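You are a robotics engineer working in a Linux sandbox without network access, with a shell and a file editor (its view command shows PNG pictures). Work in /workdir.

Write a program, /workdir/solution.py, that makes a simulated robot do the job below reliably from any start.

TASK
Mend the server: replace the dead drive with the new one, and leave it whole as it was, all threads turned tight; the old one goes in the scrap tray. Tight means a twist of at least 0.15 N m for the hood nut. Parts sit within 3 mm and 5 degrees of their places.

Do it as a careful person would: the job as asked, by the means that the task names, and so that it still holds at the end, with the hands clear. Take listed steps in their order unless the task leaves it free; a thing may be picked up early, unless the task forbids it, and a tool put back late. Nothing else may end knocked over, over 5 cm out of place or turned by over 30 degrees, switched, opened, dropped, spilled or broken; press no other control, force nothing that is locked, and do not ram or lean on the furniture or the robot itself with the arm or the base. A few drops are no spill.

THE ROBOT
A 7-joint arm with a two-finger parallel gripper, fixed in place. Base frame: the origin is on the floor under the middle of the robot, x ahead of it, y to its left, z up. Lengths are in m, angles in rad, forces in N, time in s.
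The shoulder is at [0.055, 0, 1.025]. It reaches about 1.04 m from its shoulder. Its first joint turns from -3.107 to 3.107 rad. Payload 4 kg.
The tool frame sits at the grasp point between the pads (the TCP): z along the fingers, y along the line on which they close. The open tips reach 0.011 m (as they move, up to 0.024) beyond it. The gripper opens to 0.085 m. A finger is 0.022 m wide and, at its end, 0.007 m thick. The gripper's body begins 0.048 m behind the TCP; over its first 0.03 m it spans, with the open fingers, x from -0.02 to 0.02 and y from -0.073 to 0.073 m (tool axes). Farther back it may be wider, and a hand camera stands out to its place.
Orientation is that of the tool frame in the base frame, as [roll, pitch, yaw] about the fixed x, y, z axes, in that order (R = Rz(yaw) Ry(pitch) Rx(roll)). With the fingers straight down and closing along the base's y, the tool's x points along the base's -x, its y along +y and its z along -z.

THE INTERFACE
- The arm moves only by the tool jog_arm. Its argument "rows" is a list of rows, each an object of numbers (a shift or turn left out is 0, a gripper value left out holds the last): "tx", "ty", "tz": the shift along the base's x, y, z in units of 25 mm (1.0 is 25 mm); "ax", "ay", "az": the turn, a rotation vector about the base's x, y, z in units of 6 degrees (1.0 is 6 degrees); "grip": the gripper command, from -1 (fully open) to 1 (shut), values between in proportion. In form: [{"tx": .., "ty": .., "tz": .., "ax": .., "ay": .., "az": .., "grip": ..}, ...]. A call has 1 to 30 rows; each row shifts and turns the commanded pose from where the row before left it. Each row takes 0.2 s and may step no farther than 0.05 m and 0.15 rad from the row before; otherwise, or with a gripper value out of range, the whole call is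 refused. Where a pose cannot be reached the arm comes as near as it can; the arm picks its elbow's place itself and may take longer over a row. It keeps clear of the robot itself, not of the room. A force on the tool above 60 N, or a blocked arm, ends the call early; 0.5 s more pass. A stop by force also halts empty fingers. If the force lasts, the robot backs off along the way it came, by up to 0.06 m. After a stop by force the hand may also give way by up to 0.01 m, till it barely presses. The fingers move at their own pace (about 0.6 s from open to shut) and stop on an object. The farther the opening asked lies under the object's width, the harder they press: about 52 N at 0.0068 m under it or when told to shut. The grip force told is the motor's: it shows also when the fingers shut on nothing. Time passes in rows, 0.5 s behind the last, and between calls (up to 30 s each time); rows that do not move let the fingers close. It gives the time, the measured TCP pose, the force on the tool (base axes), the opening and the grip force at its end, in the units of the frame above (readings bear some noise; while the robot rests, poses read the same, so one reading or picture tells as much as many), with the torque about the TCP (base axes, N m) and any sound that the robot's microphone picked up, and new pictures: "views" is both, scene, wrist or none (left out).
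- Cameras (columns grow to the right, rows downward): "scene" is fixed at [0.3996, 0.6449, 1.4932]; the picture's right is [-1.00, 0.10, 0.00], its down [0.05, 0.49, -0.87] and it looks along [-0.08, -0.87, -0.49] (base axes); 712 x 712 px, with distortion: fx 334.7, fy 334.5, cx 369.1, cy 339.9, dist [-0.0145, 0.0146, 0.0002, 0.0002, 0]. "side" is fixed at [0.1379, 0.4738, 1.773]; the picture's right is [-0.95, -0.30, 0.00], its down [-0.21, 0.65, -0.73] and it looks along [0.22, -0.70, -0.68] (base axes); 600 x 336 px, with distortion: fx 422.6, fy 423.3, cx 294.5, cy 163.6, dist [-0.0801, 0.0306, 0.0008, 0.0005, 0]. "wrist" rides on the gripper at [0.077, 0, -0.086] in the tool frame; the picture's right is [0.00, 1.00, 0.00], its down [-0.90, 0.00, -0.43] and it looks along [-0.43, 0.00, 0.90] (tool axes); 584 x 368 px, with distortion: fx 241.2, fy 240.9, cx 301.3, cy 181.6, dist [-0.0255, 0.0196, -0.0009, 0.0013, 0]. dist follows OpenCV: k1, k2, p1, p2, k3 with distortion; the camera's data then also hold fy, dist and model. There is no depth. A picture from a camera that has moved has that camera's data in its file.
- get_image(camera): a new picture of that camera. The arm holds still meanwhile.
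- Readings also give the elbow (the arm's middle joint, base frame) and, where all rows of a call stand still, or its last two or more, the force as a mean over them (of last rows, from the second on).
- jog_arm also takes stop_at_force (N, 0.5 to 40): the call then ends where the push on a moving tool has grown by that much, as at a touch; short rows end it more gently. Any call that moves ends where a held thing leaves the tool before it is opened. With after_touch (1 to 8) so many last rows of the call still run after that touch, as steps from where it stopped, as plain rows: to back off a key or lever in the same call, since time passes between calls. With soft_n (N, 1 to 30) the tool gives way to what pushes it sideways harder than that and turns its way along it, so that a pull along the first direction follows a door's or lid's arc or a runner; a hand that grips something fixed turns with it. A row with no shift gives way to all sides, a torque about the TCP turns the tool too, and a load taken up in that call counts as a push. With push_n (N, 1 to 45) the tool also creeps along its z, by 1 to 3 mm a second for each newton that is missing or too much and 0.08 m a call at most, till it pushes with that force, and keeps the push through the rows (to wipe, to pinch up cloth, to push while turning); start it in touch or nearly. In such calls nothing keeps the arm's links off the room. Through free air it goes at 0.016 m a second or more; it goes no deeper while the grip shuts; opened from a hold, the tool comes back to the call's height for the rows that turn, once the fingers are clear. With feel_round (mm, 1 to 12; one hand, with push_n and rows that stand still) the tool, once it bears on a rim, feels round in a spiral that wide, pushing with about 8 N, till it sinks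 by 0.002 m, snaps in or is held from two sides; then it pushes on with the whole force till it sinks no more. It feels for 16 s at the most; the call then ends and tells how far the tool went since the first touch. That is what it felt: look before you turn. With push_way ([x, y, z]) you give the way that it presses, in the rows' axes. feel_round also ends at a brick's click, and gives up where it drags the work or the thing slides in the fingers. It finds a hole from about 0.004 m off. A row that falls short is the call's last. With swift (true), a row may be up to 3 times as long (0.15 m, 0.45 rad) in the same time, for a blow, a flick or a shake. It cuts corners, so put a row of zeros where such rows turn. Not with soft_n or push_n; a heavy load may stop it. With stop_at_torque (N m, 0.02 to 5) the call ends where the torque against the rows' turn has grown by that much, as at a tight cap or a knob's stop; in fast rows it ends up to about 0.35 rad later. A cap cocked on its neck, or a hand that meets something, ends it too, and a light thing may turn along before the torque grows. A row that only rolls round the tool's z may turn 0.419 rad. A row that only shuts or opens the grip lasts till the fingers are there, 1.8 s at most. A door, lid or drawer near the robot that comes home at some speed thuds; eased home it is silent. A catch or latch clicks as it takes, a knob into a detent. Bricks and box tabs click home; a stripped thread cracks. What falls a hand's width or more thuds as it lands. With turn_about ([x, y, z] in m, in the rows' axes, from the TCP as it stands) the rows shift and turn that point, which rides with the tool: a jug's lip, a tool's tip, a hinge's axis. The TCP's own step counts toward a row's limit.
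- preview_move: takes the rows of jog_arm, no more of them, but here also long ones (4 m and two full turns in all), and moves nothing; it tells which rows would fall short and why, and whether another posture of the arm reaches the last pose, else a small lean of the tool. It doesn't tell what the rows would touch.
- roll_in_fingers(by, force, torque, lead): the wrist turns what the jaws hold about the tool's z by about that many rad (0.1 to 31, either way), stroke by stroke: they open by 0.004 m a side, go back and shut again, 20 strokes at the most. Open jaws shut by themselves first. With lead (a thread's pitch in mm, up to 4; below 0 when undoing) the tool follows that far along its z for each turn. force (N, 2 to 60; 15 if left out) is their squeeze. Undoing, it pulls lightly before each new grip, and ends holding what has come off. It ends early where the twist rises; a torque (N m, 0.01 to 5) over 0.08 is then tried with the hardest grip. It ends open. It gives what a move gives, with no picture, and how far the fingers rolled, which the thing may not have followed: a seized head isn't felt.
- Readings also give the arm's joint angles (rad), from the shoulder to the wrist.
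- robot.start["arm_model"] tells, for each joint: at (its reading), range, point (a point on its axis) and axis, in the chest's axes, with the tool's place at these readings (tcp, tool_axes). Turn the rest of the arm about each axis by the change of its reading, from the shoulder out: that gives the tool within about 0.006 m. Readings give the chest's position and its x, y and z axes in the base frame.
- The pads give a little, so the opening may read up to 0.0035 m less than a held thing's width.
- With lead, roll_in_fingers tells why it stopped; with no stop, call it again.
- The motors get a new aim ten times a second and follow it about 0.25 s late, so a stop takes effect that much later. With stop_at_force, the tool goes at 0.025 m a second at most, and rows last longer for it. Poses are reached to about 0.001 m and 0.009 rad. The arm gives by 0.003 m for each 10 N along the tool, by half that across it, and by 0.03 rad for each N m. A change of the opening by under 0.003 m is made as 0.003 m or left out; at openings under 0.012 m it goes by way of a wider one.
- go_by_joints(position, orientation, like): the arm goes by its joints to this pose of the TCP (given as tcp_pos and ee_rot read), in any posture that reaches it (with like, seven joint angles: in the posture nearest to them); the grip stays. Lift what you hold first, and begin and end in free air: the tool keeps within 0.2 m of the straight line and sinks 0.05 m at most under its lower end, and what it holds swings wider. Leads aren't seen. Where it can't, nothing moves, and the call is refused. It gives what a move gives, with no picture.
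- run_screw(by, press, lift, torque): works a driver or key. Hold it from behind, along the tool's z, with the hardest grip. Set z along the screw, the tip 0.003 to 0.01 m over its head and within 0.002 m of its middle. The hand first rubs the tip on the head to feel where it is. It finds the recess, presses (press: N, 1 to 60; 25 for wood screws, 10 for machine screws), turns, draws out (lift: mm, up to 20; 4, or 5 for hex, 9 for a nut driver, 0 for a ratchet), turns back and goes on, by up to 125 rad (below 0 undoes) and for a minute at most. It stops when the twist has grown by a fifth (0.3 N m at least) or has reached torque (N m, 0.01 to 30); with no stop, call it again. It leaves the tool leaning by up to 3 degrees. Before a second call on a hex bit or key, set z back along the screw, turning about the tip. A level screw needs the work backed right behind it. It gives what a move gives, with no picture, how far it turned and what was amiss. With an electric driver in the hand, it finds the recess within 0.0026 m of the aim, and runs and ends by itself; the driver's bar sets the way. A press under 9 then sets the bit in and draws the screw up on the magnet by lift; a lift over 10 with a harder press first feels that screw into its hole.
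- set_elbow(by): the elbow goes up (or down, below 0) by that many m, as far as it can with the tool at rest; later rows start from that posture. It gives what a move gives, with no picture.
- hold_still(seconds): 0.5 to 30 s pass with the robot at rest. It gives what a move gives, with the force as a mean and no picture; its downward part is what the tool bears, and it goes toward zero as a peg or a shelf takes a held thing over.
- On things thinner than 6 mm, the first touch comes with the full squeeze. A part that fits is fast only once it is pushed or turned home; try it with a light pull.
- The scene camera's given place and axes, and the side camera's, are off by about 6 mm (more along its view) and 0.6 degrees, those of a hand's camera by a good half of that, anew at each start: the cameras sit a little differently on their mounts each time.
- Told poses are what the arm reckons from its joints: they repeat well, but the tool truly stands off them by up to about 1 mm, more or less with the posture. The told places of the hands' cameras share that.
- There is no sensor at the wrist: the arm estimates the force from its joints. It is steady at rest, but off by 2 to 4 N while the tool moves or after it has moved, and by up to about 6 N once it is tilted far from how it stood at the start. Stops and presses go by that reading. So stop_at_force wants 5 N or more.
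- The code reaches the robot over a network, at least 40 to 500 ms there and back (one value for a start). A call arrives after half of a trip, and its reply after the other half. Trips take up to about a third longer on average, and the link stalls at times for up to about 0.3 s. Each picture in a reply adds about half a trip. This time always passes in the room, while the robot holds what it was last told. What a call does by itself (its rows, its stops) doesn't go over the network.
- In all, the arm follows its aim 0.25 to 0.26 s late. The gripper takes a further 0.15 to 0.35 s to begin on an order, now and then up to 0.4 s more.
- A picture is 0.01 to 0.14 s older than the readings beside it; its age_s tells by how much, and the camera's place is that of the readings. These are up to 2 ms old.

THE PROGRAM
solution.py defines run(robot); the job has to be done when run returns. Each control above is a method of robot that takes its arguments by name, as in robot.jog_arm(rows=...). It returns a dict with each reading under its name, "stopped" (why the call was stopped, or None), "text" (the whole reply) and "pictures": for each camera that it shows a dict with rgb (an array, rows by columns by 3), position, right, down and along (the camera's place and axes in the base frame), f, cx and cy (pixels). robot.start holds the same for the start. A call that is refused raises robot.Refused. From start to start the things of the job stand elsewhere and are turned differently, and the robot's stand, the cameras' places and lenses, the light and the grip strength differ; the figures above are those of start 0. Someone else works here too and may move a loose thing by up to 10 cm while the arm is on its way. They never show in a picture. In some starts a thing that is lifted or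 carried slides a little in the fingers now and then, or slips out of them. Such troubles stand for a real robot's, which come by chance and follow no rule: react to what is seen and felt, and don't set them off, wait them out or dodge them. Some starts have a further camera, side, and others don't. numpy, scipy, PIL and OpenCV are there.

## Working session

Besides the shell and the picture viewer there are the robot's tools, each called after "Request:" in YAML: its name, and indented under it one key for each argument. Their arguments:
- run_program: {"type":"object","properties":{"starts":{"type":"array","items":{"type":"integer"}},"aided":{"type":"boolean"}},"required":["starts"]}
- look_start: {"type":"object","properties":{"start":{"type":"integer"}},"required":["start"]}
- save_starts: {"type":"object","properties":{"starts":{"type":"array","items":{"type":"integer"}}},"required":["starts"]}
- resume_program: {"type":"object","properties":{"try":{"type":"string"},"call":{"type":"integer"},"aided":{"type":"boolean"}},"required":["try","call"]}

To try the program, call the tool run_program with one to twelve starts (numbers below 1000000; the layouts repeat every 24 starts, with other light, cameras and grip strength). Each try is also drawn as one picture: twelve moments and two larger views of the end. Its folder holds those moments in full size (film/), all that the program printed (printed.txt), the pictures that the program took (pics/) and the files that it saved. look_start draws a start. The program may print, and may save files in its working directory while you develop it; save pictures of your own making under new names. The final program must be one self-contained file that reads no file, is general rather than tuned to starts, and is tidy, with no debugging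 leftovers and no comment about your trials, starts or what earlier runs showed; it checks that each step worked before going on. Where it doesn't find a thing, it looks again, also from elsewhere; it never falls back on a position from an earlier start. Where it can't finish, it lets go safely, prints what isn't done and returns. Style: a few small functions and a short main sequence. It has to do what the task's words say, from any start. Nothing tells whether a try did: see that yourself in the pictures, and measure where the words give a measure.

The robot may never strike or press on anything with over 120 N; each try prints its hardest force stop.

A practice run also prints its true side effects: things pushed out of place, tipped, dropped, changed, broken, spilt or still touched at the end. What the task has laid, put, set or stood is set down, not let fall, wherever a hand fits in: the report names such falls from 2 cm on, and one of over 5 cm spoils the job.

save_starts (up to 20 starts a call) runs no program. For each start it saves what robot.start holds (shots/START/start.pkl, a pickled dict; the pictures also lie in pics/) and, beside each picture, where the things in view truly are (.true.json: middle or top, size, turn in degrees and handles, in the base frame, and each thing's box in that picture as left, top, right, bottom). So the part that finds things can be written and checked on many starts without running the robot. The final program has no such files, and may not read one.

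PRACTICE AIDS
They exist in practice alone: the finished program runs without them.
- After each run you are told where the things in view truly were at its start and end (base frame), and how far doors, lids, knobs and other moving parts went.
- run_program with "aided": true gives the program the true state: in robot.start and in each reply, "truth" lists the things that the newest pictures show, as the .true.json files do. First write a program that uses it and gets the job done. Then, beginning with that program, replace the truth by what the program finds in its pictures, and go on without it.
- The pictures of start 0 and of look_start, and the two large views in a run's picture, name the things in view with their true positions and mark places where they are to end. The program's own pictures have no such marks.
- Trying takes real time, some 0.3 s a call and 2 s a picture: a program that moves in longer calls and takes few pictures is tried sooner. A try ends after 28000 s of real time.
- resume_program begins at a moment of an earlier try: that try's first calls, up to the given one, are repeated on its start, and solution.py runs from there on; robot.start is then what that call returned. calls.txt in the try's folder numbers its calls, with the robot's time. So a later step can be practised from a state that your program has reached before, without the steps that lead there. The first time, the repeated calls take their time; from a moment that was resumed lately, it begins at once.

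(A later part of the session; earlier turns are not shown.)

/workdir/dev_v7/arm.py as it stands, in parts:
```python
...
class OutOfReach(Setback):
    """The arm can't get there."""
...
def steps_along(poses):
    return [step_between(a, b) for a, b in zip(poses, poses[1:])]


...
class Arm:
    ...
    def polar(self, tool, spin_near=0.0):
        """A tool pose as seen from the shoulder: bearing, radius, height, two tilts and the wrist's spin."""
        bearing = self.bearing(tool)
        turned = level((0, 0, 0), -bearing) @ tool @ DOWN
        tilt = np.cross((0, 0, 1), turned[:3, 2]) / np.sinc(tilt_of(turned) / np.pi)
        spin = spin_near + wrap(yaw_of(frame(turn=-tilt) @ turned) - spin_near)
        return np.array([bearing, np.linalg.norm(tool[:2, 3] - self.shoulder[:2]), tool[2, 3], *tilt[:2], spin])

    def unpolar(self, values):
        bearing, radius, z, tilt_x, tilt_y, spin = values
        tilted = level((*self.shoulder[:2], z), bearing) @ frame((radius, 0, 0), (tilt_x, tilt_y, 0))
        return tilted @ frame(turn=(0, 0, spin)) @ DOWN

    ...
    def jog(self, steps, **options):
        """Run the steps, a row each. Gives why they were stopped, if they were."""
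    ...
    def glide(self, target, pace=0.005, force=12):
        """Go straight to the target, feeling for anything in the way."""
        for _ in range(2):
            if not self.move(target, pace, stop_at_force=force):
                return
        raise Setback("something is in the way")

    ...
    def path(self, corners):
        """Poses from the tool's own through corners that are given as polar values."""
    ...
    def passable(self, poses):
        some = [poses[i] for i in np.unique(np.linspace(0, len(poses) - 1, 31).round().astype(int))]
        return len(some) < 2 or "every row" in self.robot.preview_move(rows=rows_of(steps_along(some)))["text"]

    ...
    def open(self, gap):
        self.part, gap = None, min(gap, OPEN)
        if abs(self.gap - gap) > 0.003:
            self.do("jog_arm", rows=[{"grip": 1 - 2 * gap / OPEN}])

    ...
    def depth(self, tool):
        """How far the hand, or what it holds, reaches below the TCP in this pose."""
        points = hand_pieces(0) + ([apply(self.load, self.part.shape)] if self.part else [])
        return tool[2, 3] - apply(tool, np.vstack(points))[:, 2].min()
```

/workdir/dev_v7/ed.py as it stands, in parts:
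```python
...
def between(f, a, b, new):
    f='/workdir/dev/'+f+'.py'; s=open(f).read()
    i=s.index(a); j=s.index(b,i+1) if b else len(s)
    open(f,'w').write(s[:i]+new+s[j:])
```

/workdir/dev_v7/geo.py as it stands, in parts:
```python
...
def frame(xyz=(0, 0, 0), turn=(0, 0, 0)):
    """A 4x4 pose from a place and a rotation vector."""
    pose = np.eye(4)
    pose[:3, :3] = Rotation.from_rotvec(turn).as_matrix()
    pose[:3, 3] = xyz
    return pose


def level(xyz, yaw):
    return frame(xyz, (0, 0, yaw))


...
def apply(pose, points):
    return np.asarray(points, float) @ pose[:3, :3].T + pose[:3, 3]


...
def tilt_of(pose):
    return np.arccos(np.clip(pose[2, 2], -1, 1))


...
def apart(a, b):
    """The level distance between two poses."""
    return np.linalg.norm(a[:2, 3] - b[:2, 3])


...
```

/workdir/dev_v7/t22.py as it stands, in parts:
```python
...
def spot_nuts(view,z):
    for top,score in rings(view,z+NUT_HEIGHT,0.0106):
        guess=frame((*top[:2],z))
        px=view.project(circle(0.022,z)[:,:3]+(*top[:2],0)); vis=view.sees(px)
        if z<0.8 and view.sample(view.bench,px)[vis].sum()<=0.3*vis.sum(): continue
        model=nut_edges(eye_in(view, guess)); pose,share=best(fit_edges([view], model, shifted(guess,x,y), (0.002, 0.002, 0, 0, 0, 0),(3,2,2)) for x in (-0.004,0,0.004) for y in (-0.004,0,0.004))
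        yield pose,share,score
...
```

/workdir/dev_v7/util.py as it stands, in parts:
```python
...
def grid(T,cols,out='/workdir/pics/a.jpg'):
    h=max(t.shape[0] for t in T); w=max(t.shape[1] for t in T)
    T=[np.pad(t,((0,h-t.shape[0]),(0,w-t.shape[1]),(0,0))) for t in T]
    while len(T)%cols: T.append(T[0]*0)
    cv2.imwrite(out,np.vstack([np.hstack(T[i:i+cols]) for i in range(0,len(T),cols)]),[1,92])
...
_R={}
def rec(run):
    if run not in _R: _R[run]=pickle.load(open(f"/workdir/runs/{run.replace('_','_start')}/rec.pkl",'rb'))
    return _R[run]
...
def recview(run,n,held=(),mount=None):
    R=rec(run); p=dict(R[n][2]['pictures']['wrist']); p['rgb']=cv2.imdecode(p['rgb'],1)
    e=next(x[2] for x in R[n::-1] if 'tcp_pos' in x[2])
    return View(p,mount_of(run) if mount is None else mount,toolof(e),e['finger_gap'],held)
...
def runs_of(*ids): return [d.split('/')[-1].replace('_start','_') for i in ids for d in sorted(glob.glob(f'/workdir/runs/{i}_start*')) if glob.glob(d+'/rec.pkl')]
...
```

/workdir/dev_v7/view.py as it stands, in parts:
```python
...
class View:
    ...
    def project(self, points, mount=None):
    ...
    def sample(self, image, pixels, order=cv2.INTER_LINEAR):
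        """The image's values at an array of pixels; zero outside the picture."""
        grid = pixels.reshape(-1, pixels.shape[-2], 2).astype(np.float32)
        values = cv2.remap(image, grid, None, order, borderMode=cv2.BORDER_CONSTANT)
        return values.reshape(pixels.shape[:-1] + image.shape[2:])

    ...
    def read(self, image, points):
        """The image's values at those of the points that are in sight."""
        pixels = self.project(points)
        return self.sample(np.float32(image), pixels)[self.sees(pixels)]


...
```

View /workdir/runs/046_start102/film.png

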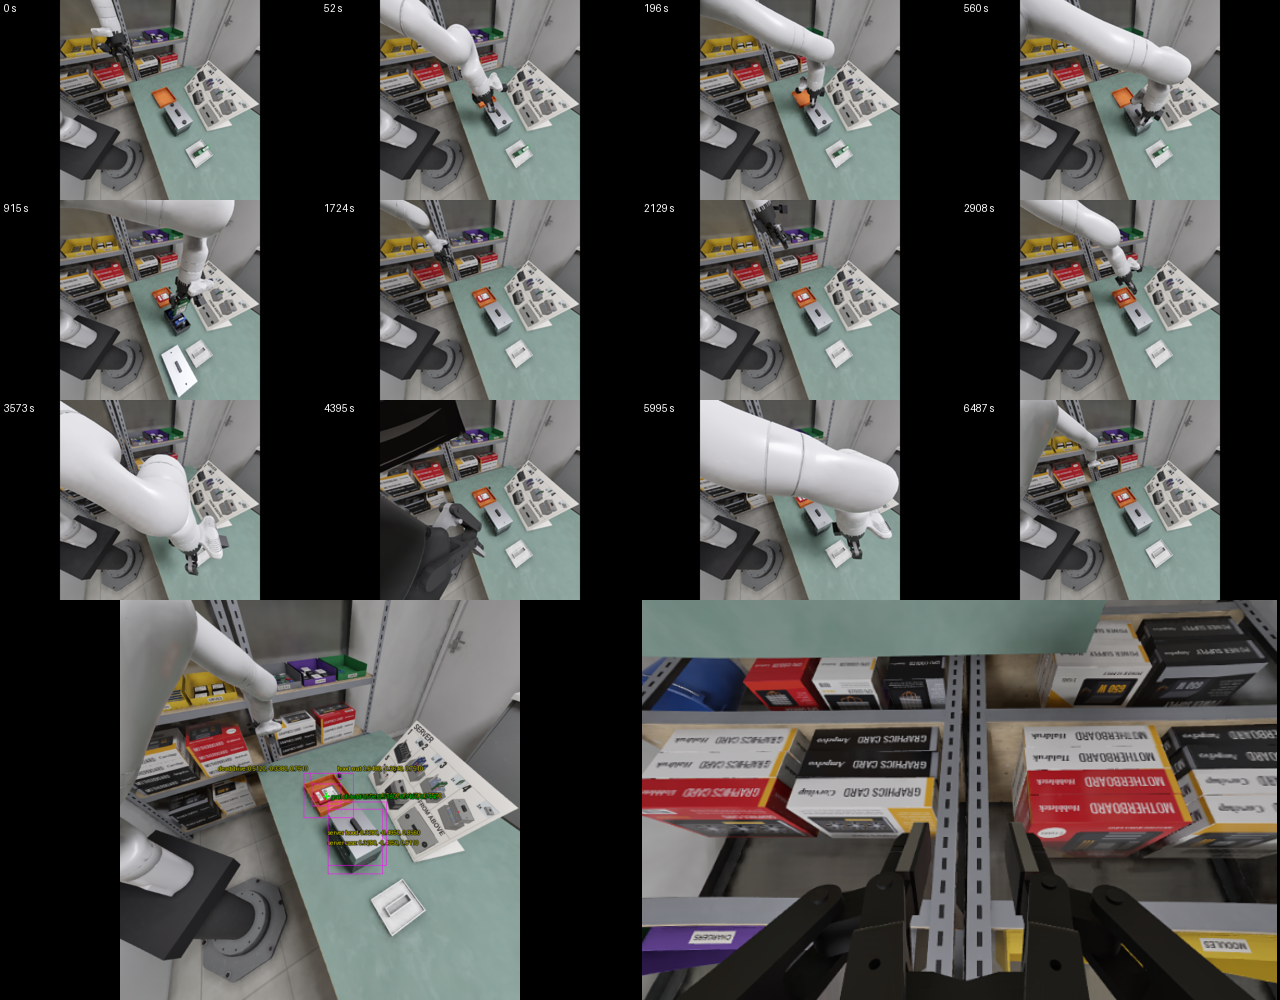

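```bash
cd /workdir; cat > dev/t88.py <<'E'
exec(open('/workdir/dev/util.py').read())
run='046_102'; R=rec(run); P=np.array([0.649,-0.364,0.751]); T=[]
for n in range(436,640):
    if R[n][0]!='get_image': continue
    v=recview(run,n); px=v.project(P[None])[0]
    if 10<px[0]<574 and 10<px[1]<358 and v.clear[int(px[1]),int(px[0])]:
        fits=[(np.round(p[:3,3],3).tolist(),round(tilt_of(p),2),round(s,2)) for p,s in spot_nuts(v,0.74,lambda p: apart(p,frame(P))<0.03)]
        print(n,px.round(),np.round(np.linalg.norm(v.told[:3,3]-P),2),fits)
        im=np.pad(v.rgb[:,:,::-1].astype(np.uint8),((50,50),(50,50),(0,0))); x,y=px.astype(int)
        T.append(cv2.resize(im[y:y+100,x:x+100],None,fx=3,fy=3,interpolation=cv2.INTER_CUBIC))
    if len(T)>=8: break
grid(T,4)
E
rm -f pics/a.jpg; python3 dev/t88.py; grep -n "< find <\|< nut_on_bench\|< find_nut" runs/046_start102/log.txt | grep find_nut | cut -c1-100 | head -12; grep -n "TRUTH.*nut" runs/046_start102/log.txt | cut -c1-170 | head; sed -n 92,157p runs/046_start102/log.txt | sed -E 's/^ +//; s/ M\[[^]]*\]//' | cut -c1-200 | tail -22
```

```text
437 [142. 123.] 0.63 [([0.649, -0.364, 0.74], np.float64(0.0), np.float64(0.4)), ([0.643, -0.36, 0.751], np.float64(1.57), np.float64(0.74)), ([0.643, -0.36, 0.751], np.float64(1.57), np.float64(0.84)), ([0.643, -0.36, 0.751], np.float64(1.57), np.float64(0.91))]
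440 [310.  77.] 0.55 [([0.648, -0.364, 0.74], np.float64(0.0), np.float64(0.44)), ([0.654, -0.369, 0.751], np.float64(1.57), np.float64(0.43)), ([0.642, -0.36, 0.751], np.float64(1.57), np.float64(0.81)), ([0.642, -0.36, 0.751], np.float64(1.57), np.float64(0.89))]
443 [ 33. 243.] 0.83 [([0.653, -0.37, 0.751], np.float64(1.57), np.float64(0.46)), ([0.653, -0.37, 0.751], np.float64(1.57), np.float64(0.84))]
446 [ 31. 128.] 0.47 [([0.641, -0.366, 0.74], np.float64(0.0), np.float64(0.57))]
449 [ 31. 128.] 0.47 [([0.645, -0.363, 0.74], np.float64(0.0), np.float64(0.56))]
459 [ 33. 127.] 0.47 [([0.64, -0.372, 0.74], np.float64(0.0), np.float64(0.32))]
462 [143. 123.] 0.63 [([0.648, -0.364, 0.74], np.float64(0.0), np.float64(0.4)), ([0.642, -0.359, 0.751], np.float64(1.57), np.float64(0.71)), ([0.642, -0.359, 0.751], np.float64(1.57), np.float64(0.79)), ([0.642, -0.359, 0.751], np.float64(1.57), np.float64(0.89))]
474 [309.  79.] 0.55 [([0.648, -0.365, 0.74], np.float64(0.0), np.float64(0.4)), ([0.642, -0.36, 0.751], np.float64(1.57), np.float64(0.67)), ([0.642, -0.361, 0.751], np.float64(1.57), np.float64(0.74)), ([0.642, -0.361, 0.751], np.float64(1.57), np.float64(0.81))]
1041:  < find_nut <0.5431,0.0266,0.7507 y133.3 t1.571>
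1161:  < find_nut <0.5295,-0.3298,0.7400 y0.0 t0.000>
1370:  < find_nut <0.5437,0.0286,0.7507 y134.6 t1.571>
1580:  < find_nut <0.5343,0.0353,0.7507 y-23.3 t1.571>
2032:  < find_nut <0.5352,0.0281,0.7507 y51.8 t1.571>
2212:  < find_nut <0.6702,-0.0052,0.7507 y-135.2 t1.571>
2422:  < find_nut <0.5382,0.0399,0.7507 y-16.3 t1.571>
2609:  < find_nut <0.7883,-0.0655,0.7507 y-159.3 t1.571>
2779:  < find_nut <0.6706,-0.0053,0.7507 y-135.5 t1.571>
2966:  < find_nut <0.6707,-0.0047,0.7507 y-133.3 t1.571>
3174:  < find_nut <0.3125,-0.5813,0.7507 y136.6 t1.571>
3355:  < find_nut <0.5299,-0.3300,0.7400 y0.0 t0.000>
1:   TRUTH server case [0.328, -0.495, 0.811] y-135.0 t0; server hood [0.328, -0.495, 0.856] y-135.0 t0; new drive [0.194, -0.658, 0.801] y-135.0 t0; hood nut1 [0.373, -0
125:       TRUTH hood nut1 [0.373, -0.449, 0.88] y-167.0 t0
128:       TRUTH hood nut1 [0.373, -0.449, 0.881] y159.0 t0
131:       TRUTH hood nut1 [0.373, -0.449, 0.883] y126.0 t0
134:       TRUTH hood nut1 [0.373, -0.45, 0.889] y46.0 t0
136:       TRUTH hood nut1 [0.372, -0.45, 0.889] y46.0 t0
138:       TRUTH hood nut1 [0.372, -0.45, 0.888] y46.0 t0
141:         TRUTH hood nut1 [0.373, -0.45, 0.906] y46.0 t0
151:             TRUTH hood nut1 [0.366, -0.419, 0.907] y-16.0 t0
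153:             TRUTH hood nut1 [0.161, -0.253, 0.554] y-111.0 t97
TRUTH hood nut1 [0.372, -0.45, 0.889] y46.0 t0
#111 t360 hold_still seconds=0.5 p[0.3716, -0.4492, 0.9082] F[0.0, -0.4, -2.2] gap 0.0221 gf 34.7 q7 2.979 
TRUTH hood nut1 [0.372, -0.45, 0.888] y46.0 t0
> lift 0.1600 8
#112 t362 jog_arm x5 stop_at_force=8 p[0.3717, -0.4498, 0.9262] F[0.5, -1.4, -3.1] gap 0.0221 gf 34.8 q7 2.991 
TRUTH hood nut1 [0.373, -0.45, 0.906] y46.0 t0
> park_nut -0.0640
> free_spot <0.3272,-0.4948,0.7400 y-134.8 t0.000> [(16, 3)] 0.0300
< free_spot <0.0950,-0.5550,0.7400 y-134.8 t0.000>
> park <0.3322,-0.3195,0.7400 y-134.8 t0.000>
> free_spot <0.3322,-0.3195,0.7400 y-134.8 t0.000> [(160, 3)] 0.0350
< free_spot <0.3350,-0.3200,0.7400 y-134.8 t0.000>
> put_down <0.3350,-0.3200,0.7400 y-134.8 t0.000>
> try_best (<0.3350,-0.3200,0.7400 y-134.8 t0.000>,<0.3306,-0.3245,0.7507 y-113.8 t1.571>,<0.3350,-0.3200,0.7526 y45.2 t0.000>) _ _
#114 t369 jog_arm x30  p[0.3655, -0.4187, 0.9266] F[1.0, -1.7, -1.1] gap 0.0221 gf 34.9 q7 2.019 
TRUTH hood nut1 [0.366, -0.419, 0.907] y-16.0 t0
#115 t375 jog_arm x30  p[0.3499, -0.3626, 0.9263] F[0.8, -2.7, -1.0] gap 0.0 gf 27.8 q7 0.188 heard: thud | stopped in row 30: the held thing left the tool; the commanded pose is now the measured one
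TRUTH hood nut1 [0.161, -0.253, 0.554] y-111.0 t97
#116 t378 hold_still seconds=1.5 p[0.3499, -0.3628, 0.9263] F[0.8, -2.7, -0.8] gap 0.0 gf 28.3 q7 0.19 heard: thud
TRUTH hood nut1 [-0.056, -0.79, 0.011] y92.0 t90
! try_best the nut slipped out of the fingers
> free_hand
```

```bash
cd /workdir; cat dev/view.py; sed -n 1,137p dev/geo.py | grep "^def \|^[A-Z]"
```

```text
# ---------------------------------------------------------------- pictures


class View:
    """One picture with its camera. `mount` corrects the camera's told pose, in the camera's axes."""

    def __init__(self, picture, mount=np.eye(4), tool=None, gap=None, held=()):
        self.rgb = picture["rgb"].astype(np.float32)
        self.told = np.eye(4)
        self.told[:3] = np.column_stack([picture[key] for key in ("right", "down", "along", "position")])
        self.mount, self.tool = mount, tool
        self.lens = np.array([[picture["f"], 0, picture["cx"]],
                              [0, picture.get("fy", picture["f"]), picture["cy"]], [0, 0, 1]])
        self.dist = np.array(picture.get("dist", np.zeros(5)), float)
        self.smooth = cv2.GaussianBlur(self.rgb, (0, 0), 0.8)
        self.grey, log = self.smooth.mean(axis=2), np.log(self.smooth + 8)
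        self.tint = np.dstack([log[..., 1] - log[..., 0], log[..., 1] - log[..., 2]])
        self.clear = np.ones(self.rgb.shape[:2], np.uint8)
        if tool is not None:
            for piece in finger_pieces(gap) + list(held):
                self.clear &= 1 - self.covered(apply(tool, piece))

    @property
    def camera(self):
        return self.told @ self.mount

    def project(self, points, mount=None):
        camera = self.camera if mount is None else self.told @ mount
        local = (np.asarray(points) - camera[:3, 3]) @ camera[:3, :3]
        x, y = np.clip(local[..., :2] / np.maximum(local[..., 2:], 1e-3), -3, 3).T
        k1, k2, p1, p2 = self.dist[:4]
        square = np.minimum(x * x + y * y, 3.0)
        scale = 1 + k1 * square + k2 * square ** 2
        u = x * scale + 2 * p1 * x * y + p2 * (square + 2 * x * x)
        v = y * scale + 2 * p2 * x * y + p1 * (square + 2 * y * y)
        return np.stack([u.T, v.T], -1) * self.lens[[0, 1], [0, 1]] + self.lens[:2, 2]

    def eye_in(self, pose):
        return apply(np.linalg.inv(pose), self.camera[:3, 3])

    def span(self, length, z):
        """How many pixels a length covers at height z under the camera."""
        return int(length * self.lens[0, 0] / max(self.camera[2, 3] - z, 0.05))

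    def covered(self, shape):
        """The mask that a convex shape covers."""
        outline = cv2.convexHull(self.project(shape).round().astype(np.int32))
        return cv2.fillConvexPoly(np.zeros_like(self.clear), outline, 1)

    def on_plane(self, pixels, z):
        """Where the pixels' rays meet the level plane at height z."""
        flat = cv2.undistortPoints(np.asarray(pixels, float).reshape(-1, 1, 2), self.lens, self.dist)[:, 0]
        rays = np.column_stack([flat, np.ones(len(flat))]) @ self.camera[:3, :3].T
        eye = self.camera[:3, 3]
        return eye + rays * ((z - eye[2]) / np.minimum(rays[:, 2:], -1e-3))

    def sample(self, image, pixels, order=cv2.INTER_LINEAR):
        """The image's values at an array of pixels; zero outside the picture."""
        grid = pixels.reshape(-1, pixels.shape[-2], 2).astype(np.float32)
        values = cv2.remap(image, grid, None, order, borderMode=cv2.BORDER_CONSTANT)
        return values.reshape(pixels.shape[:-1] + image.shape[2:])

    def sees(self, pixels):
        return self.sample(self.clear, pixels, cv2.INTER_NEAREST) > 0

    def read(self, image, points):
        """The image's values at those of the points that are in sight."""
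        pixels = self.project(points)
        return self.sample(np.float32(image), pixels)[self.sees(pixels)]


def finger_pieces(gap):
    """Convex pieces of the gripper, in the tool frame."""
    tip, pieces = tip_reach(gap), [box(0.017, 0.04, -0.06, -0.047)]
    for side in (-1, 1):
        pad = box(0.0125, 0.006, tip - 0.04, tip + 0.001) + (0, side * (gap / 2 + 0.005), 0)
        joint = box(0.015, 0.016, tip - 0.05, tip - 0.037) + (0, side * (gap / 2 + 0.015), 0)
        knuckle = box(0.015, 0.03, -0.08, -0.06) + (0, side * (0.035 + gap / 8), 0)
        pieces += [pad, np.vstack([joint, knuckle])]
    return pieces


def find_edges(view, model, pose, reach):
    """For the model's points: the picture's edge within `reach` pixels, its normal, and its weight."""
    points = apply(pose, model[:, :3])
    pixels = view.project(points)
    along = view.project(points + 1e-4 * model[:, 3:] @ pose[:3, :3].T) - pixels
    normal = along[:, ::-1] * (1, -1) / (np.linalg.norm(along, axis=1, keepdims=True) + 1e-12)
    steps = np.arange(-reach - 1, reach + 1.01, 0.5)
    line = pixels[:, None] + steps[:, None] * normal[:, None]
    colours = view.sample(view.smooth, line, cv2.INTER_CUBIC)
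    slope = np.linalg.norm(colours[:, 2:] - colours[:, :-2], axis=2)
    before, here, after = slope[:, :-2], slope[:, 1:-1], slope[:, 2:]
    peaks = (here >= before) & (here > after) & (here > 4)
    merit = peaks * np.sqrt(here) * np.exp(-(steps[2:-2] / reach) ** 2)
    at = np.arange(len(model)), merit.argmax(axis=1)
    offset = steps[2:-2][at[1]] + 0.25 * (before - after)[at] / np.minimum((before - 2 * here + after)[at], -1e-6)
    visible = view.sees(line[:, [0, len(steps) // 2, -1]]).all(axis=1)
    weight = visible * peaks[at] * np.minimum(here[at] / 15, 1)
    return pixels + (offset * peaks[at])[:, None] * normal, normal, weight, visible


def fit_edges(views, edges, pose, spread, reaches=(8, 5, 3, 2, 2), pivot=None, mount_spread=np.zeros(6)):
    """Lay a part's edges on those in the pictures. `edges` gives those that show from a point in its frame.

    `spread` tells how far the pose may give, as three shifts and three turns in its own axes or those of `pivot`;
    `mount_spread` tells the same of the camera's mount. Gives the pose and the share of edges that agree.
    """
    pivot, mount = pose if pivot is None else pivot, views[0].mount
    start, models = np.linalg.inv(pivot) @ pose, [edges(view.eye_in(pose)) for view in views]
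    scale = np.concatenate([spread, mount_spread])
    free, values = np.flatnonzero(scale), np.zeros(12)

    def poses(values):
        change = values * scale
        return pivot @ frame(change[:3], change[3:6]) @ start, mount @ frame(change[6:9], change[9:])

    def misses(values):
        pose, mount = poses(values)
        return np.concatenate([((view.project(apply(pose, model[:, :3]), mount) - target) * normal).sum(axis=1)
                               for view, model, (target, normal, _, _) in zip(views, models, found)])

    for reach in reaches:
        found = [find_edges(view, model, pose, reach) for view, model in zip(views, models)]
        strength = np.concatenate([each[2] for each in found])
        miss = misses(values)
        slopes = np.column_stack([(misses(values + 0.01 * np.eye(12)[i]) - miss) / 0.01 for i in free])
        step = np.zeros(len(free))
        for width in (1.0, 0.6, 0.4, 0.3, 0.25, 0.25):
            weight = strength / (1 + ((miss + slopes @ step) / (width * reach)) ** 2) ** 2
            step = -np.linalg.solve(slopes.T @ (weight[:, None] * slopes) + np.eye(len(free)),
                                    slopes.T @ (weight * miss) + values[free])
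        values[free] += step
        pose, fitted = poses(values)
        for view in views:
            view.mount = fitted
    visible = np.concatenate([each[3] for each in found])
    agreeing = (np.abs(misses(values)) < 1.0) & (strength > 0)
    ways = np.abs(np.vstack(models)[:, 3:]).argmax(axis=1)
    shares = [agreeing[ways == way].sum() / max(visible[ways == way].sum(), 0.3 * (ways == way).sum())
              for way in range(3) if (ways == way).mean() > 0.2]
    return pose, min(shares)


def blobs(mask, least=12, gap=0):
    """The pixels of each patch of a mask, largest first; pieces up to `gap` pixels apart count as one."""
    labels = ndimage.label(ndimage.maximum_filter(mask, gap + 1))[0] * mask
    patches = [np.argwhere(labels[part] == i + 1)[:, ::-1] + (part[1].start, part[0].start)
               for i, part in enumerate(ndimage.find_objects(labels))]
    return sorted((patch for patch in patches if len(patch) >= least), key=len, reverse=True)


def dark_patches(view, z, width, shares=(0.55, 0.75)):
    """Patches darker than their surroundings, up to `width` wide at height z."""
    size = view.span(width, z) | 1
    around = cv2.morphologyEx(view.grey, cv2.MORPH_CLOSE, cv2.getStructuringElement(cv2.MORPH_ELLIPSE, (size, size)))
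    return [patch for share in shares for patch in blobs((view.grey < share * around) & (view.clear > 0))]


def rings(view, z, radius, cell=0.0015):
    """The middles of level circles of this radius at height z, the clearest first."""
    x, y = np.mgrid[-0.4:0.4:cell, -0.4:0.4:cell]
    points = view.on_plane([view.lens[:2, 2]], z)[0] + np.dstack([x, y, 0 * x])
    pixels = view.project(points)
    along_x, along_y = np.gradient(np.log(view.sample(view.smooth, pixels) + 8), axis=(0, 1))
    slopes = ((along_x + 1j * along_y) ** 2).sum(axis=2) * view.sees(pixels)
    spokes = np.add.outer(np.arange(-10, 11), 1j * np.arange(-10, 11))
    ring = np.exp(-(np.abs(spokes) - radius / cell) ** 2 - 2j * np.angle(spokes))
    score = fftconvolve(slopes / (np.abs(slopes) + 0.002), ring / np.abs(ring).sum(), "same").real
    peaks = (score == ndimage.maximum_filter(score, 9)) & (score > 0.5)
    return points[peaks][np.argsort(-score[peaks])]


def footprint(view, patch, z):
    """The pose, length and width of the rectangle round a patch that lies at height z."""
    middle, (a, b), degrees = cv2.minAreaRect(view.on_plane(patch, z)[:, :2].astype(np.float32))
    return level((*middle, z), np.radians(degrees + 90 * (b > a))), max(a, b), min(a, b)


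def crossing(views, masks):
    """The point where the rays through the middles of masks come nearest to each other."""
    across, eyes = [], [view.camera[:3, 3] for view in views]
    for view, mask, eye in zip(views, masks, eyes):
        moments = cv2.moments(mask, True)
        middle = np.array([moments["m10"], moments["m01"]]) / max(moments["m00"], 1)
        ray = view.on_plane([middle], eye[2] - 1)[0] - eye
        across.append(np.eye(3) - np.outer(ray, ray) / (ray @ ray))
    return np.linalg.lstsq(sum(across), sum(each @ eye for each, eye in zip(across, eyes)), rcond=None)[0]


def match_masks(views, masks, paint, middle):
    """The pose, however turned, in which a part's painted picture covers the masks best, and how well it does."""
    def overlap(pose):
        pairs = [(paint(view, pose), mask) for view, mask in zip(views, masks)]
        return sum(cv2.countNonZero(a & b) for a, b in pairs) / sum(cv2.countNonZero(a | b) + 1 for a, b in pairs)

    def centred(tilt, yaw, spin):
        pose = level(target, yaw) @ frame(turn=(0, tilt, 0)) @ level(-middle, spin)
        return shifted(pose, *(target - crossing(views, [paint(view, pose) for view in views])))

    def refined(start, size):
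        def posed(values):
            return start @ frame(middle + values[:3] / 25, values[3:]) @ frame(-middle)

        fit = minimize(lambda values: -overlap(posed(values)), np.zeros(6), method="Nelder-Mead",
                       options={"initial_simplex": size * np.eye(7, 6, -1), "xatol": 0.005, "fatol": 0.002})
        return posed(fit.x), -fit.fun

    target, step = crossing(views, masks), np.pi / 6
    starts = [centred(tilt, yaw, spin) for tilt in np.arange(7) * step for spin in np.arange(6) * step
              for yaw in np.arange(0, 2 * np.pi, step / max(np.sin(tilt), 0.01))]
    pose, _ = best(refined(start, 0.2) for start in sorted(starts, key=overlap)[-8:])
    return refined(pose, 0.08)


def best(fits):
    return max(fits, key=lambda fit: fit[1], default=(None, 0))
ROUND = np.arange(12) * np.pi / 6
def frame(xyz=(0, 0, 0), turn=(0, 0, 0)):
def level(xyz, yaw):
def shifted(pose, x=0.0, y=0.0, z=0.0):
def apply(pose, points):
def yaw_of(pose):
def turn_of(matrix):
def tilt_of(pose):
def wrap(angle, period=2 * np.pi):
def apart(a, b):
def box(half_x, half_y, low, high):
def walls(half_x, half_y, high):
def sides(corners):
def facing(panels, eye):
def lattice(shape, counts=(3, 3, 3)):
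def resting(shape, turn):
def depth_in(shape, pose, points):
def edge(a, b, step=0.003):
def rectangle(half_x, half_y, z, x=0.0, step=0.003):
def circle(radius, z, x=0.0, count=32):
def near_side(ring, eye):
def borders(panels, step):
def silhouette(shape, eye, step):
def tip_reach(gap):
```

```bash
cd /workdir; cat dev/t87.py; python3 dev/t87.py 2>&1 | tail -45 | cut -c1-170
```

```text
exec(open('/workdir/dev/util.py').read())
import os
for d in sorted(glob.glob('/workdir/runs/0*_start*')):
    run=d.split('/')[-1].replace('_start','_')
    if run<'017' or not os.path.exists(d+'/rec.pkl') or not os.path.exists(d+'/log.txt'): continue
    L=open(d+'/log.txt').read(); inj='INJECT' in open(d+'/printed.txt').read()
    if 'the nut slipped' not in L: continue
    R=rec(run); lines=L.split('\n')
    for i,l in enumerate(lines):
        if '! ' in l and 'the nut slipped' in l:
            n=next(int(m.group(1)) for x in lines[i::-1] if (m:=re.search(r'#(\d+) t',x)))
            tcp=np.array(R[n][2]['tcp_pos']); lean=tilt_of(toolof(R[n][2])@frame(turn=(np.pi,0,0)))
            def nuts(k): return [t for t in R[k][2].get('truth') or [] if t['name']=='hood nut' and 'centre' in t]
            before=next((nuts(k) for k in range(n-2,0,-1) if len(nuts(k))==2),[])
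            other=max(before,key=lambda t:np.linalg.norm(np.array(t['centre'])-R[k0][2]['tcp_pos'])) if before and (k0:=next(k for k in range(n-2,0,-1) if len(nuts(k))==2 and 'tcp_pos' in R[k][2])) else None
            after=[t for k in range(n+3,min(n+28,len(R))) for t in nuts(k) if other is None or np.linalg.norm(np.array(t['centre'])-other['centre'])>0.01]
            a=after[-1] if after else None
            print(run,'I' if inj else 'R',n,'h',round(tcp[2]-0.765,2),'lean',round(lean,1),'r',round(np.hypot(tcp[0]-0.055,tcp[1]),2),'->',None if a is None else (round(np.linalg.norm(np.array(a['centre'][:2])-tcp[:2]),2),a['centre'][2],a['tilt']))
    _R.pop(run)
031_30 I 557 h 0.17 lean 0.0 r 0.51 -> (np.float64(0.04), 0.746, 0)
031_30 I 625 h 0.16 lean 0.0 r 0.46 -> (np.float64(0.01), 0.746, 0)
031_30 I 720 h 0.17 lean 0.0 r 0.54 -> None
031_32 I 203 h 0.17 lean 0.0 r 0.52 -> (np.float64(0.11), 0.878, 180)
031_32 I 229 h 0.17 lean 0.0 r 0.63 -> (np.float64(0.11), 0.913, 180)
031_32 I 264 h 0.14 lean 0.0 r 0.43 -> (np.float64(0.07), 0.746, 180)
031_32 I 297 h 0.17 lean 0.0 r 0.6 -> (np.float64(0.09), 0.746, 0)
031_32 I 370 h 0.14 lean 0.0 r 0.5 -> (np.float64(0.02), 0.746, 180)
031_32 I 436 h 0.16 lean 0.0 r 0.46 -> (np.float64(0.01), 0.746, 0)
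031_32 I 474 h 0.16 lean 0.0 r 0.53 -> (np.float64(0.11), 0.746, 0)
031_32 I 507 h 0.16 lean 0.0 r 0.52 -> None
031_34 I 206 h 0.16 lean 0.0 r 0.52 -> (np.float64(0.22), 0.746, 180)
031_34 I 239 h 0.16 lean 0.0 r 0.54 -> None
031_34 I 277 h 0.16 lean 0.0 r 0.5 -> None
031_34 I 310 h 0.16 lean 0.0 r 0.54 -> (np.float64(0.0), 0.746, 180)
031_34 I 353 h 0.15 lean 0.0 r 0.53 -> (np.float64(0.02), 0.746, 180)
031_34 I 386 h 0.16 lean 0.0 r 0.52 -> (np.float64(0.0), 0.746, 0)
031_34 I 425 h 0.17 lean 0.0 r 0.58 -> (np.float64(0.08), 0.746, 0)
031_34 I 458 h 0.17 lean 0.0 r 0.62 -> None
031_41 I 228 h 0.16 lean 0.0 r 0.43 -> (np.float64(0.01), 0.746, 0)
031_41 I 261 h 0.17 lean 0.0 r 0.5 -> (np.float64(0.0), 0.746, 0)
031_41 I 301 h 0.15 lean 0.0 r 0.54 -> (np.float64(0.0), 0.746, 0)
031_41 I 334 h 0.16 lean 0.0 r 0.54 -> (np.float64(0.12), 0.751, 90)
031_41 I 407 h 0.13 lean 0.0 r 0.55 -> (np.float64(0.01), 0.746, 0)
031_41 I 440 h 0.16 lean 0.0 r 0.55 -> (np.float64(0.0), 0.746, 0)
031_41 I 478 h 0.17 lean 0.0 r 0.59 -> (np.float64(0.11), 0.878, 0)
031_41 I 504 h 0.17 lean 0.0 r 0.56 -> None
036_76 R 917 h 0.16 lean 0.0 r 0.6 -> (np.float64(0.16), 0.746, 180)
045_86 R 193 h 0.13 lean 0.0 r 0.63 -> (np.float64(0.0), 0.746, 0)
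045_86 R 699 h 0.16 lean 0.0 r 0.54 -> (np.float64(0.06), 0.746, 180)
045_86 R 835 h 0.17 lean 0.5 r 0.6 -> None
045_86 R 975 h 0.17 lean 0.6 r 0.53 -> (np.float64(0.04), 0.746, 0)
045_86 R 1021 h 0.16 lean 0.0 r 0.49 -> None
045_87 R 471 h 0.16 lean 0.0 r 0.59 -> (np.float64(0.22), 0.751, 90)
045_87 R 610 h 0.17 lean 0.9 r 0.45 -> (np.float64(0.36), 0.751, 90)
045_87 R 724 h 0.14 lean 0.0 r 0.66 -> (np.float64(0.05), 0.883, 90)
045_87 R 769 h 0.16 lean 0.7 r 0.51 -> (np.float64(0.17), 0.746, 180)
045_95 R 148 h 0.16 lean 0.0 r 0.58 -> (np.float64(0.14), 0.751, 90)
046_102 R 116 h 0.16 lean 0.0 r 0.47 -> (np.float64(1.35), 0.011, 90)
046_102 R 180 h 0.16 lean 0.0 r 0.54 -> (np.float64(0.48), 0.751, 90)
046_98 R 167 h 0.01 lean 0.0 r 0.55 -> (np.float64(0.0), 0.751, 90)
046_98 R 566 h 0.16 lean 0.0 r 0.46 -> None
046_98 R 683 h 0.16 lean 0.8 r 0.49 -> (np.float64(0.16), 0.755, 61)
046_99 R 149 h 0.16 lean 0.0 r 0.49 -> None
046_99 R 669 h 0.17 lean 0.5 r 0.51 -> (np.float64(0.04), 0.746, 0)
```

```bash
cd /workdir; cat > dev/t89.py <<'E'
exec(open('/workdir/dev/util.py').read())
T=[]
for run in runs_of('045','046'):
    R=rec(run); t=next(t for x in R for t in x[2].get('truth',[]) if t['name']=='server case' and 'centre' in t)
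    S=level((*t['centre'][:2],0.74),np.radians(t['yaw']))
    if (np.linalg.inv(S)@frame((0.055,0,0.74)))[1,3]>0: S=S@frame(turn=(0,0,np.pi))
    ns=[i for i,x in enumerate(R) if x[0]=='get_image']
    v=recview(run,ns[2])
    res=0.004; X,Y=np.meshgrid(np.arange(-0.42,0.42,res),np.arange(0.42,-0.36,-res))
    P=np.dstack([X,Y,0*X]); im=np.clip(v.sample(v.rgb,v.project(apply(S,P))),0,255)[:,:,::-1].astype(np.uint8).copy()
    for y in (0.13,0.2,0.3,0,-0.12): im[int((0.42-y)/res),::3]=(0,255,255)
    for x in (-0.3,-0.2,0,0.2,0.3): im[::3,int((x+0.42)/res)]=(0,255,255)
    cv2.putText(im,f"{run[4:]} L{int(run[4:])%24}",(2,190),0,0.4,(0,0,255)); T.append(im); _R.pop(run)
grid(T,6)
E
rm -f pics/a.jpg; python3 dev/t89.py
```

```text
(no output)
```

View /workdir/pics/a.jpg

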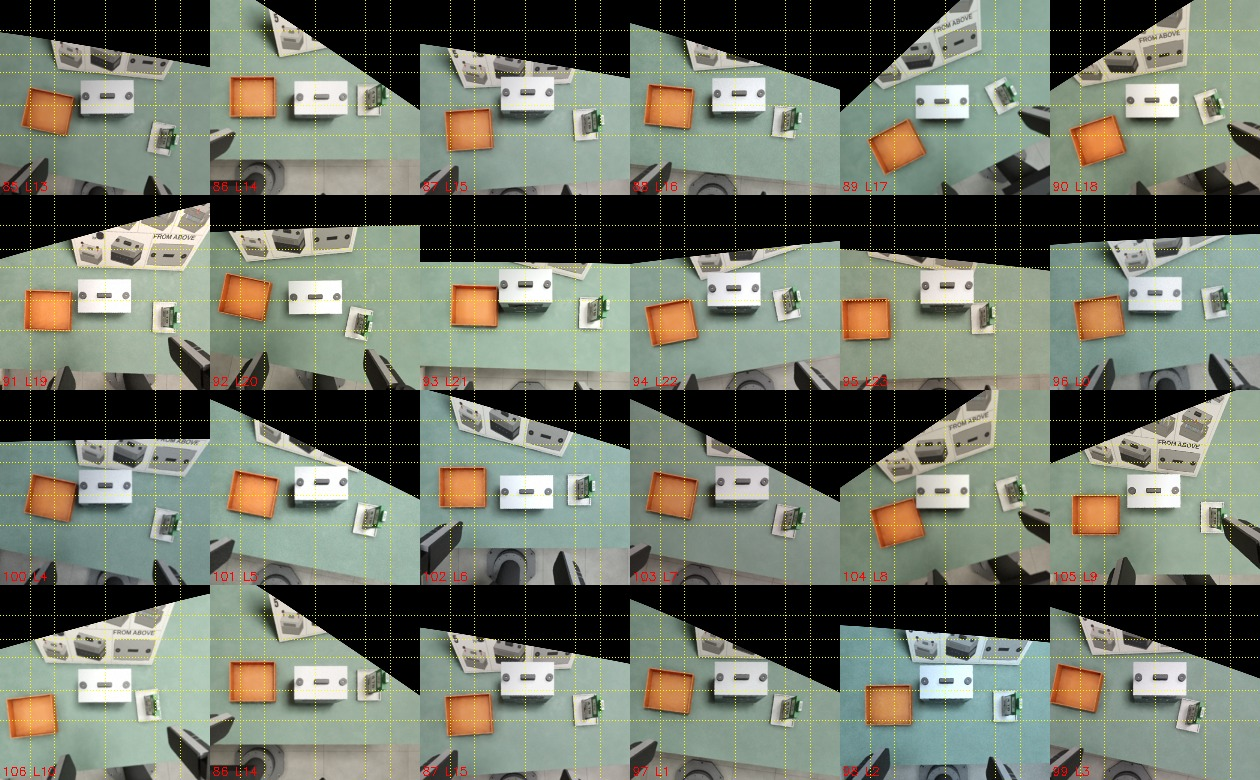

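```bash
cd /workdir; cat dev/ed.py; grep -n "def depth_in" -A6 dev/geo.py; python3 - <<'E'
import sys; sys.path.insert(0,'/workdir/dev')
from ed import *
between('arm','    def travel(self, target, over):','    def open(self, gap):','''    def ways(self, target, over):
        """The corners of two ways up over a height, round the shoulder and down: a near one, and one wide of the mast."""
        start, end = self.polar(self.aim, self.reading["joint angles"][6]), self.polar(target)
        height = over + max(self.depth(self.unpolar(values)) for values in np.linspace(start, end, 9))
        floor = np.array([-np.inf, -np.inf, height, -np.inf, -np.inf, -np.inf])
        wide = np.array([end[0], 0.6, height + 0.11, 0, 0, end[5]])
        return [[start, np.maximum(start, floor), *between, np.maximum(end, floor), end] for between in ([], [wide])]

    def travel(self, target, ways):
        """Go to the target by the first of these ways that the arm can follow."""
        for *corners, end in ways:
            poses = self.path(corners)
            if self.passable(poses + self.path([corners[-1], end])[1:]):
                break
        else:
            raise OutOfReach("the arm can't get to a place")
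        stopped = self.jog(steps_along(poses))
        if stopped:
            raise (OutOfReach if "robot's body" in stopped else Setback)("the arm was stopped on its way")
        if end[2] < corners[-1][2]:
            self.glide(target)

''')
E
grep -n "def travel" -B10 -A18 dev/arm.py | head -50
```

```text
def sub(f, a, b, n=1):
    f='/workdir/dev/'+f+'.py'; s=open(f).read()
    assert s.count(a)>=1, (f,a)
    assert n==0 or s.count(a)==1, ('many',f,a)
    open(f,'w').write(s.replace(a,b))
def between(f, a, b, new):
    f='/workdir/dev/'+f+'.py'; s=open(f).read()
    i=s.index(a); j=s.index(b,i+1) if b else len(s)
    open(f,'w').write(s[:i]+new+s[j:])
92:def depth_in(shape, pose, points):
93-    """How deep points lie in the box round a shape; below zero outside it."""
94-    local = apply(np.linalg.inv(pose), points)
95-    return np.minimum(local - shape.min(axis=0), shape.max(axis=0) - local).min(axis=-1)
96-
97-
98-def edge(a, b, step=0.003):
178-        return len(some) < 2 or "every row" in self.robot.preview_move(rows=rows_of(steps_along(some)))["text"]
179-
180-    def ways(self, target, over):
181-        """The corners of two ways up over a height, round the shoulder and down: a near one, and one wide of the mast."""
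182-        start, end = self.polar(self.aim, self.reading["joint angles"][6]), self.polar(target)
183-        height = over + max(self.depth(self.unpolar(values)) for values in np.linspace(start, end, 9))
184-        floor = np.array([-np.inf, -np.inf, height, -np.inf, -np.inf, -np.inf])
185-        wide = np.array([end[0], 0.6, height + 0.11, 0, 0, end[5]])
186-        return [[start, np.maximum(start, floor), *between, np.maximum(end, floor), end] for between in ([], [wide])]
187-
188:    def travel(self, target, ways):
189-        """Go to the target by the first of these ways that the arm can follow."""
190-        for *corners, end in ways:
191-            poses = self.path(corners)
192-            if self.passable(poses + self.path([corners[-1], end])[1:]):
193-                break
194-        else:
195-            raise OutOfReach("the arm can't get to a place")
196-        stopped = self.jog(steps_along(poses))
197-        if stopped:
198-            raise (OutOfReach if "robot's body" in stopped else Setback)("the arm was stopped on its way")
199-        if end[2] < corners[-1][2]:
200-            self.glide(target)
201-
202-    def open(self, gap):
203-        self.part, gap = None, min(gap, OPEN)
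204-        if abs(self.gap - gap) > 0.003:
205-            self.do("jog_arm", rows=[{"grip": 1 - 2 * gap / OPEN}])
206-
```

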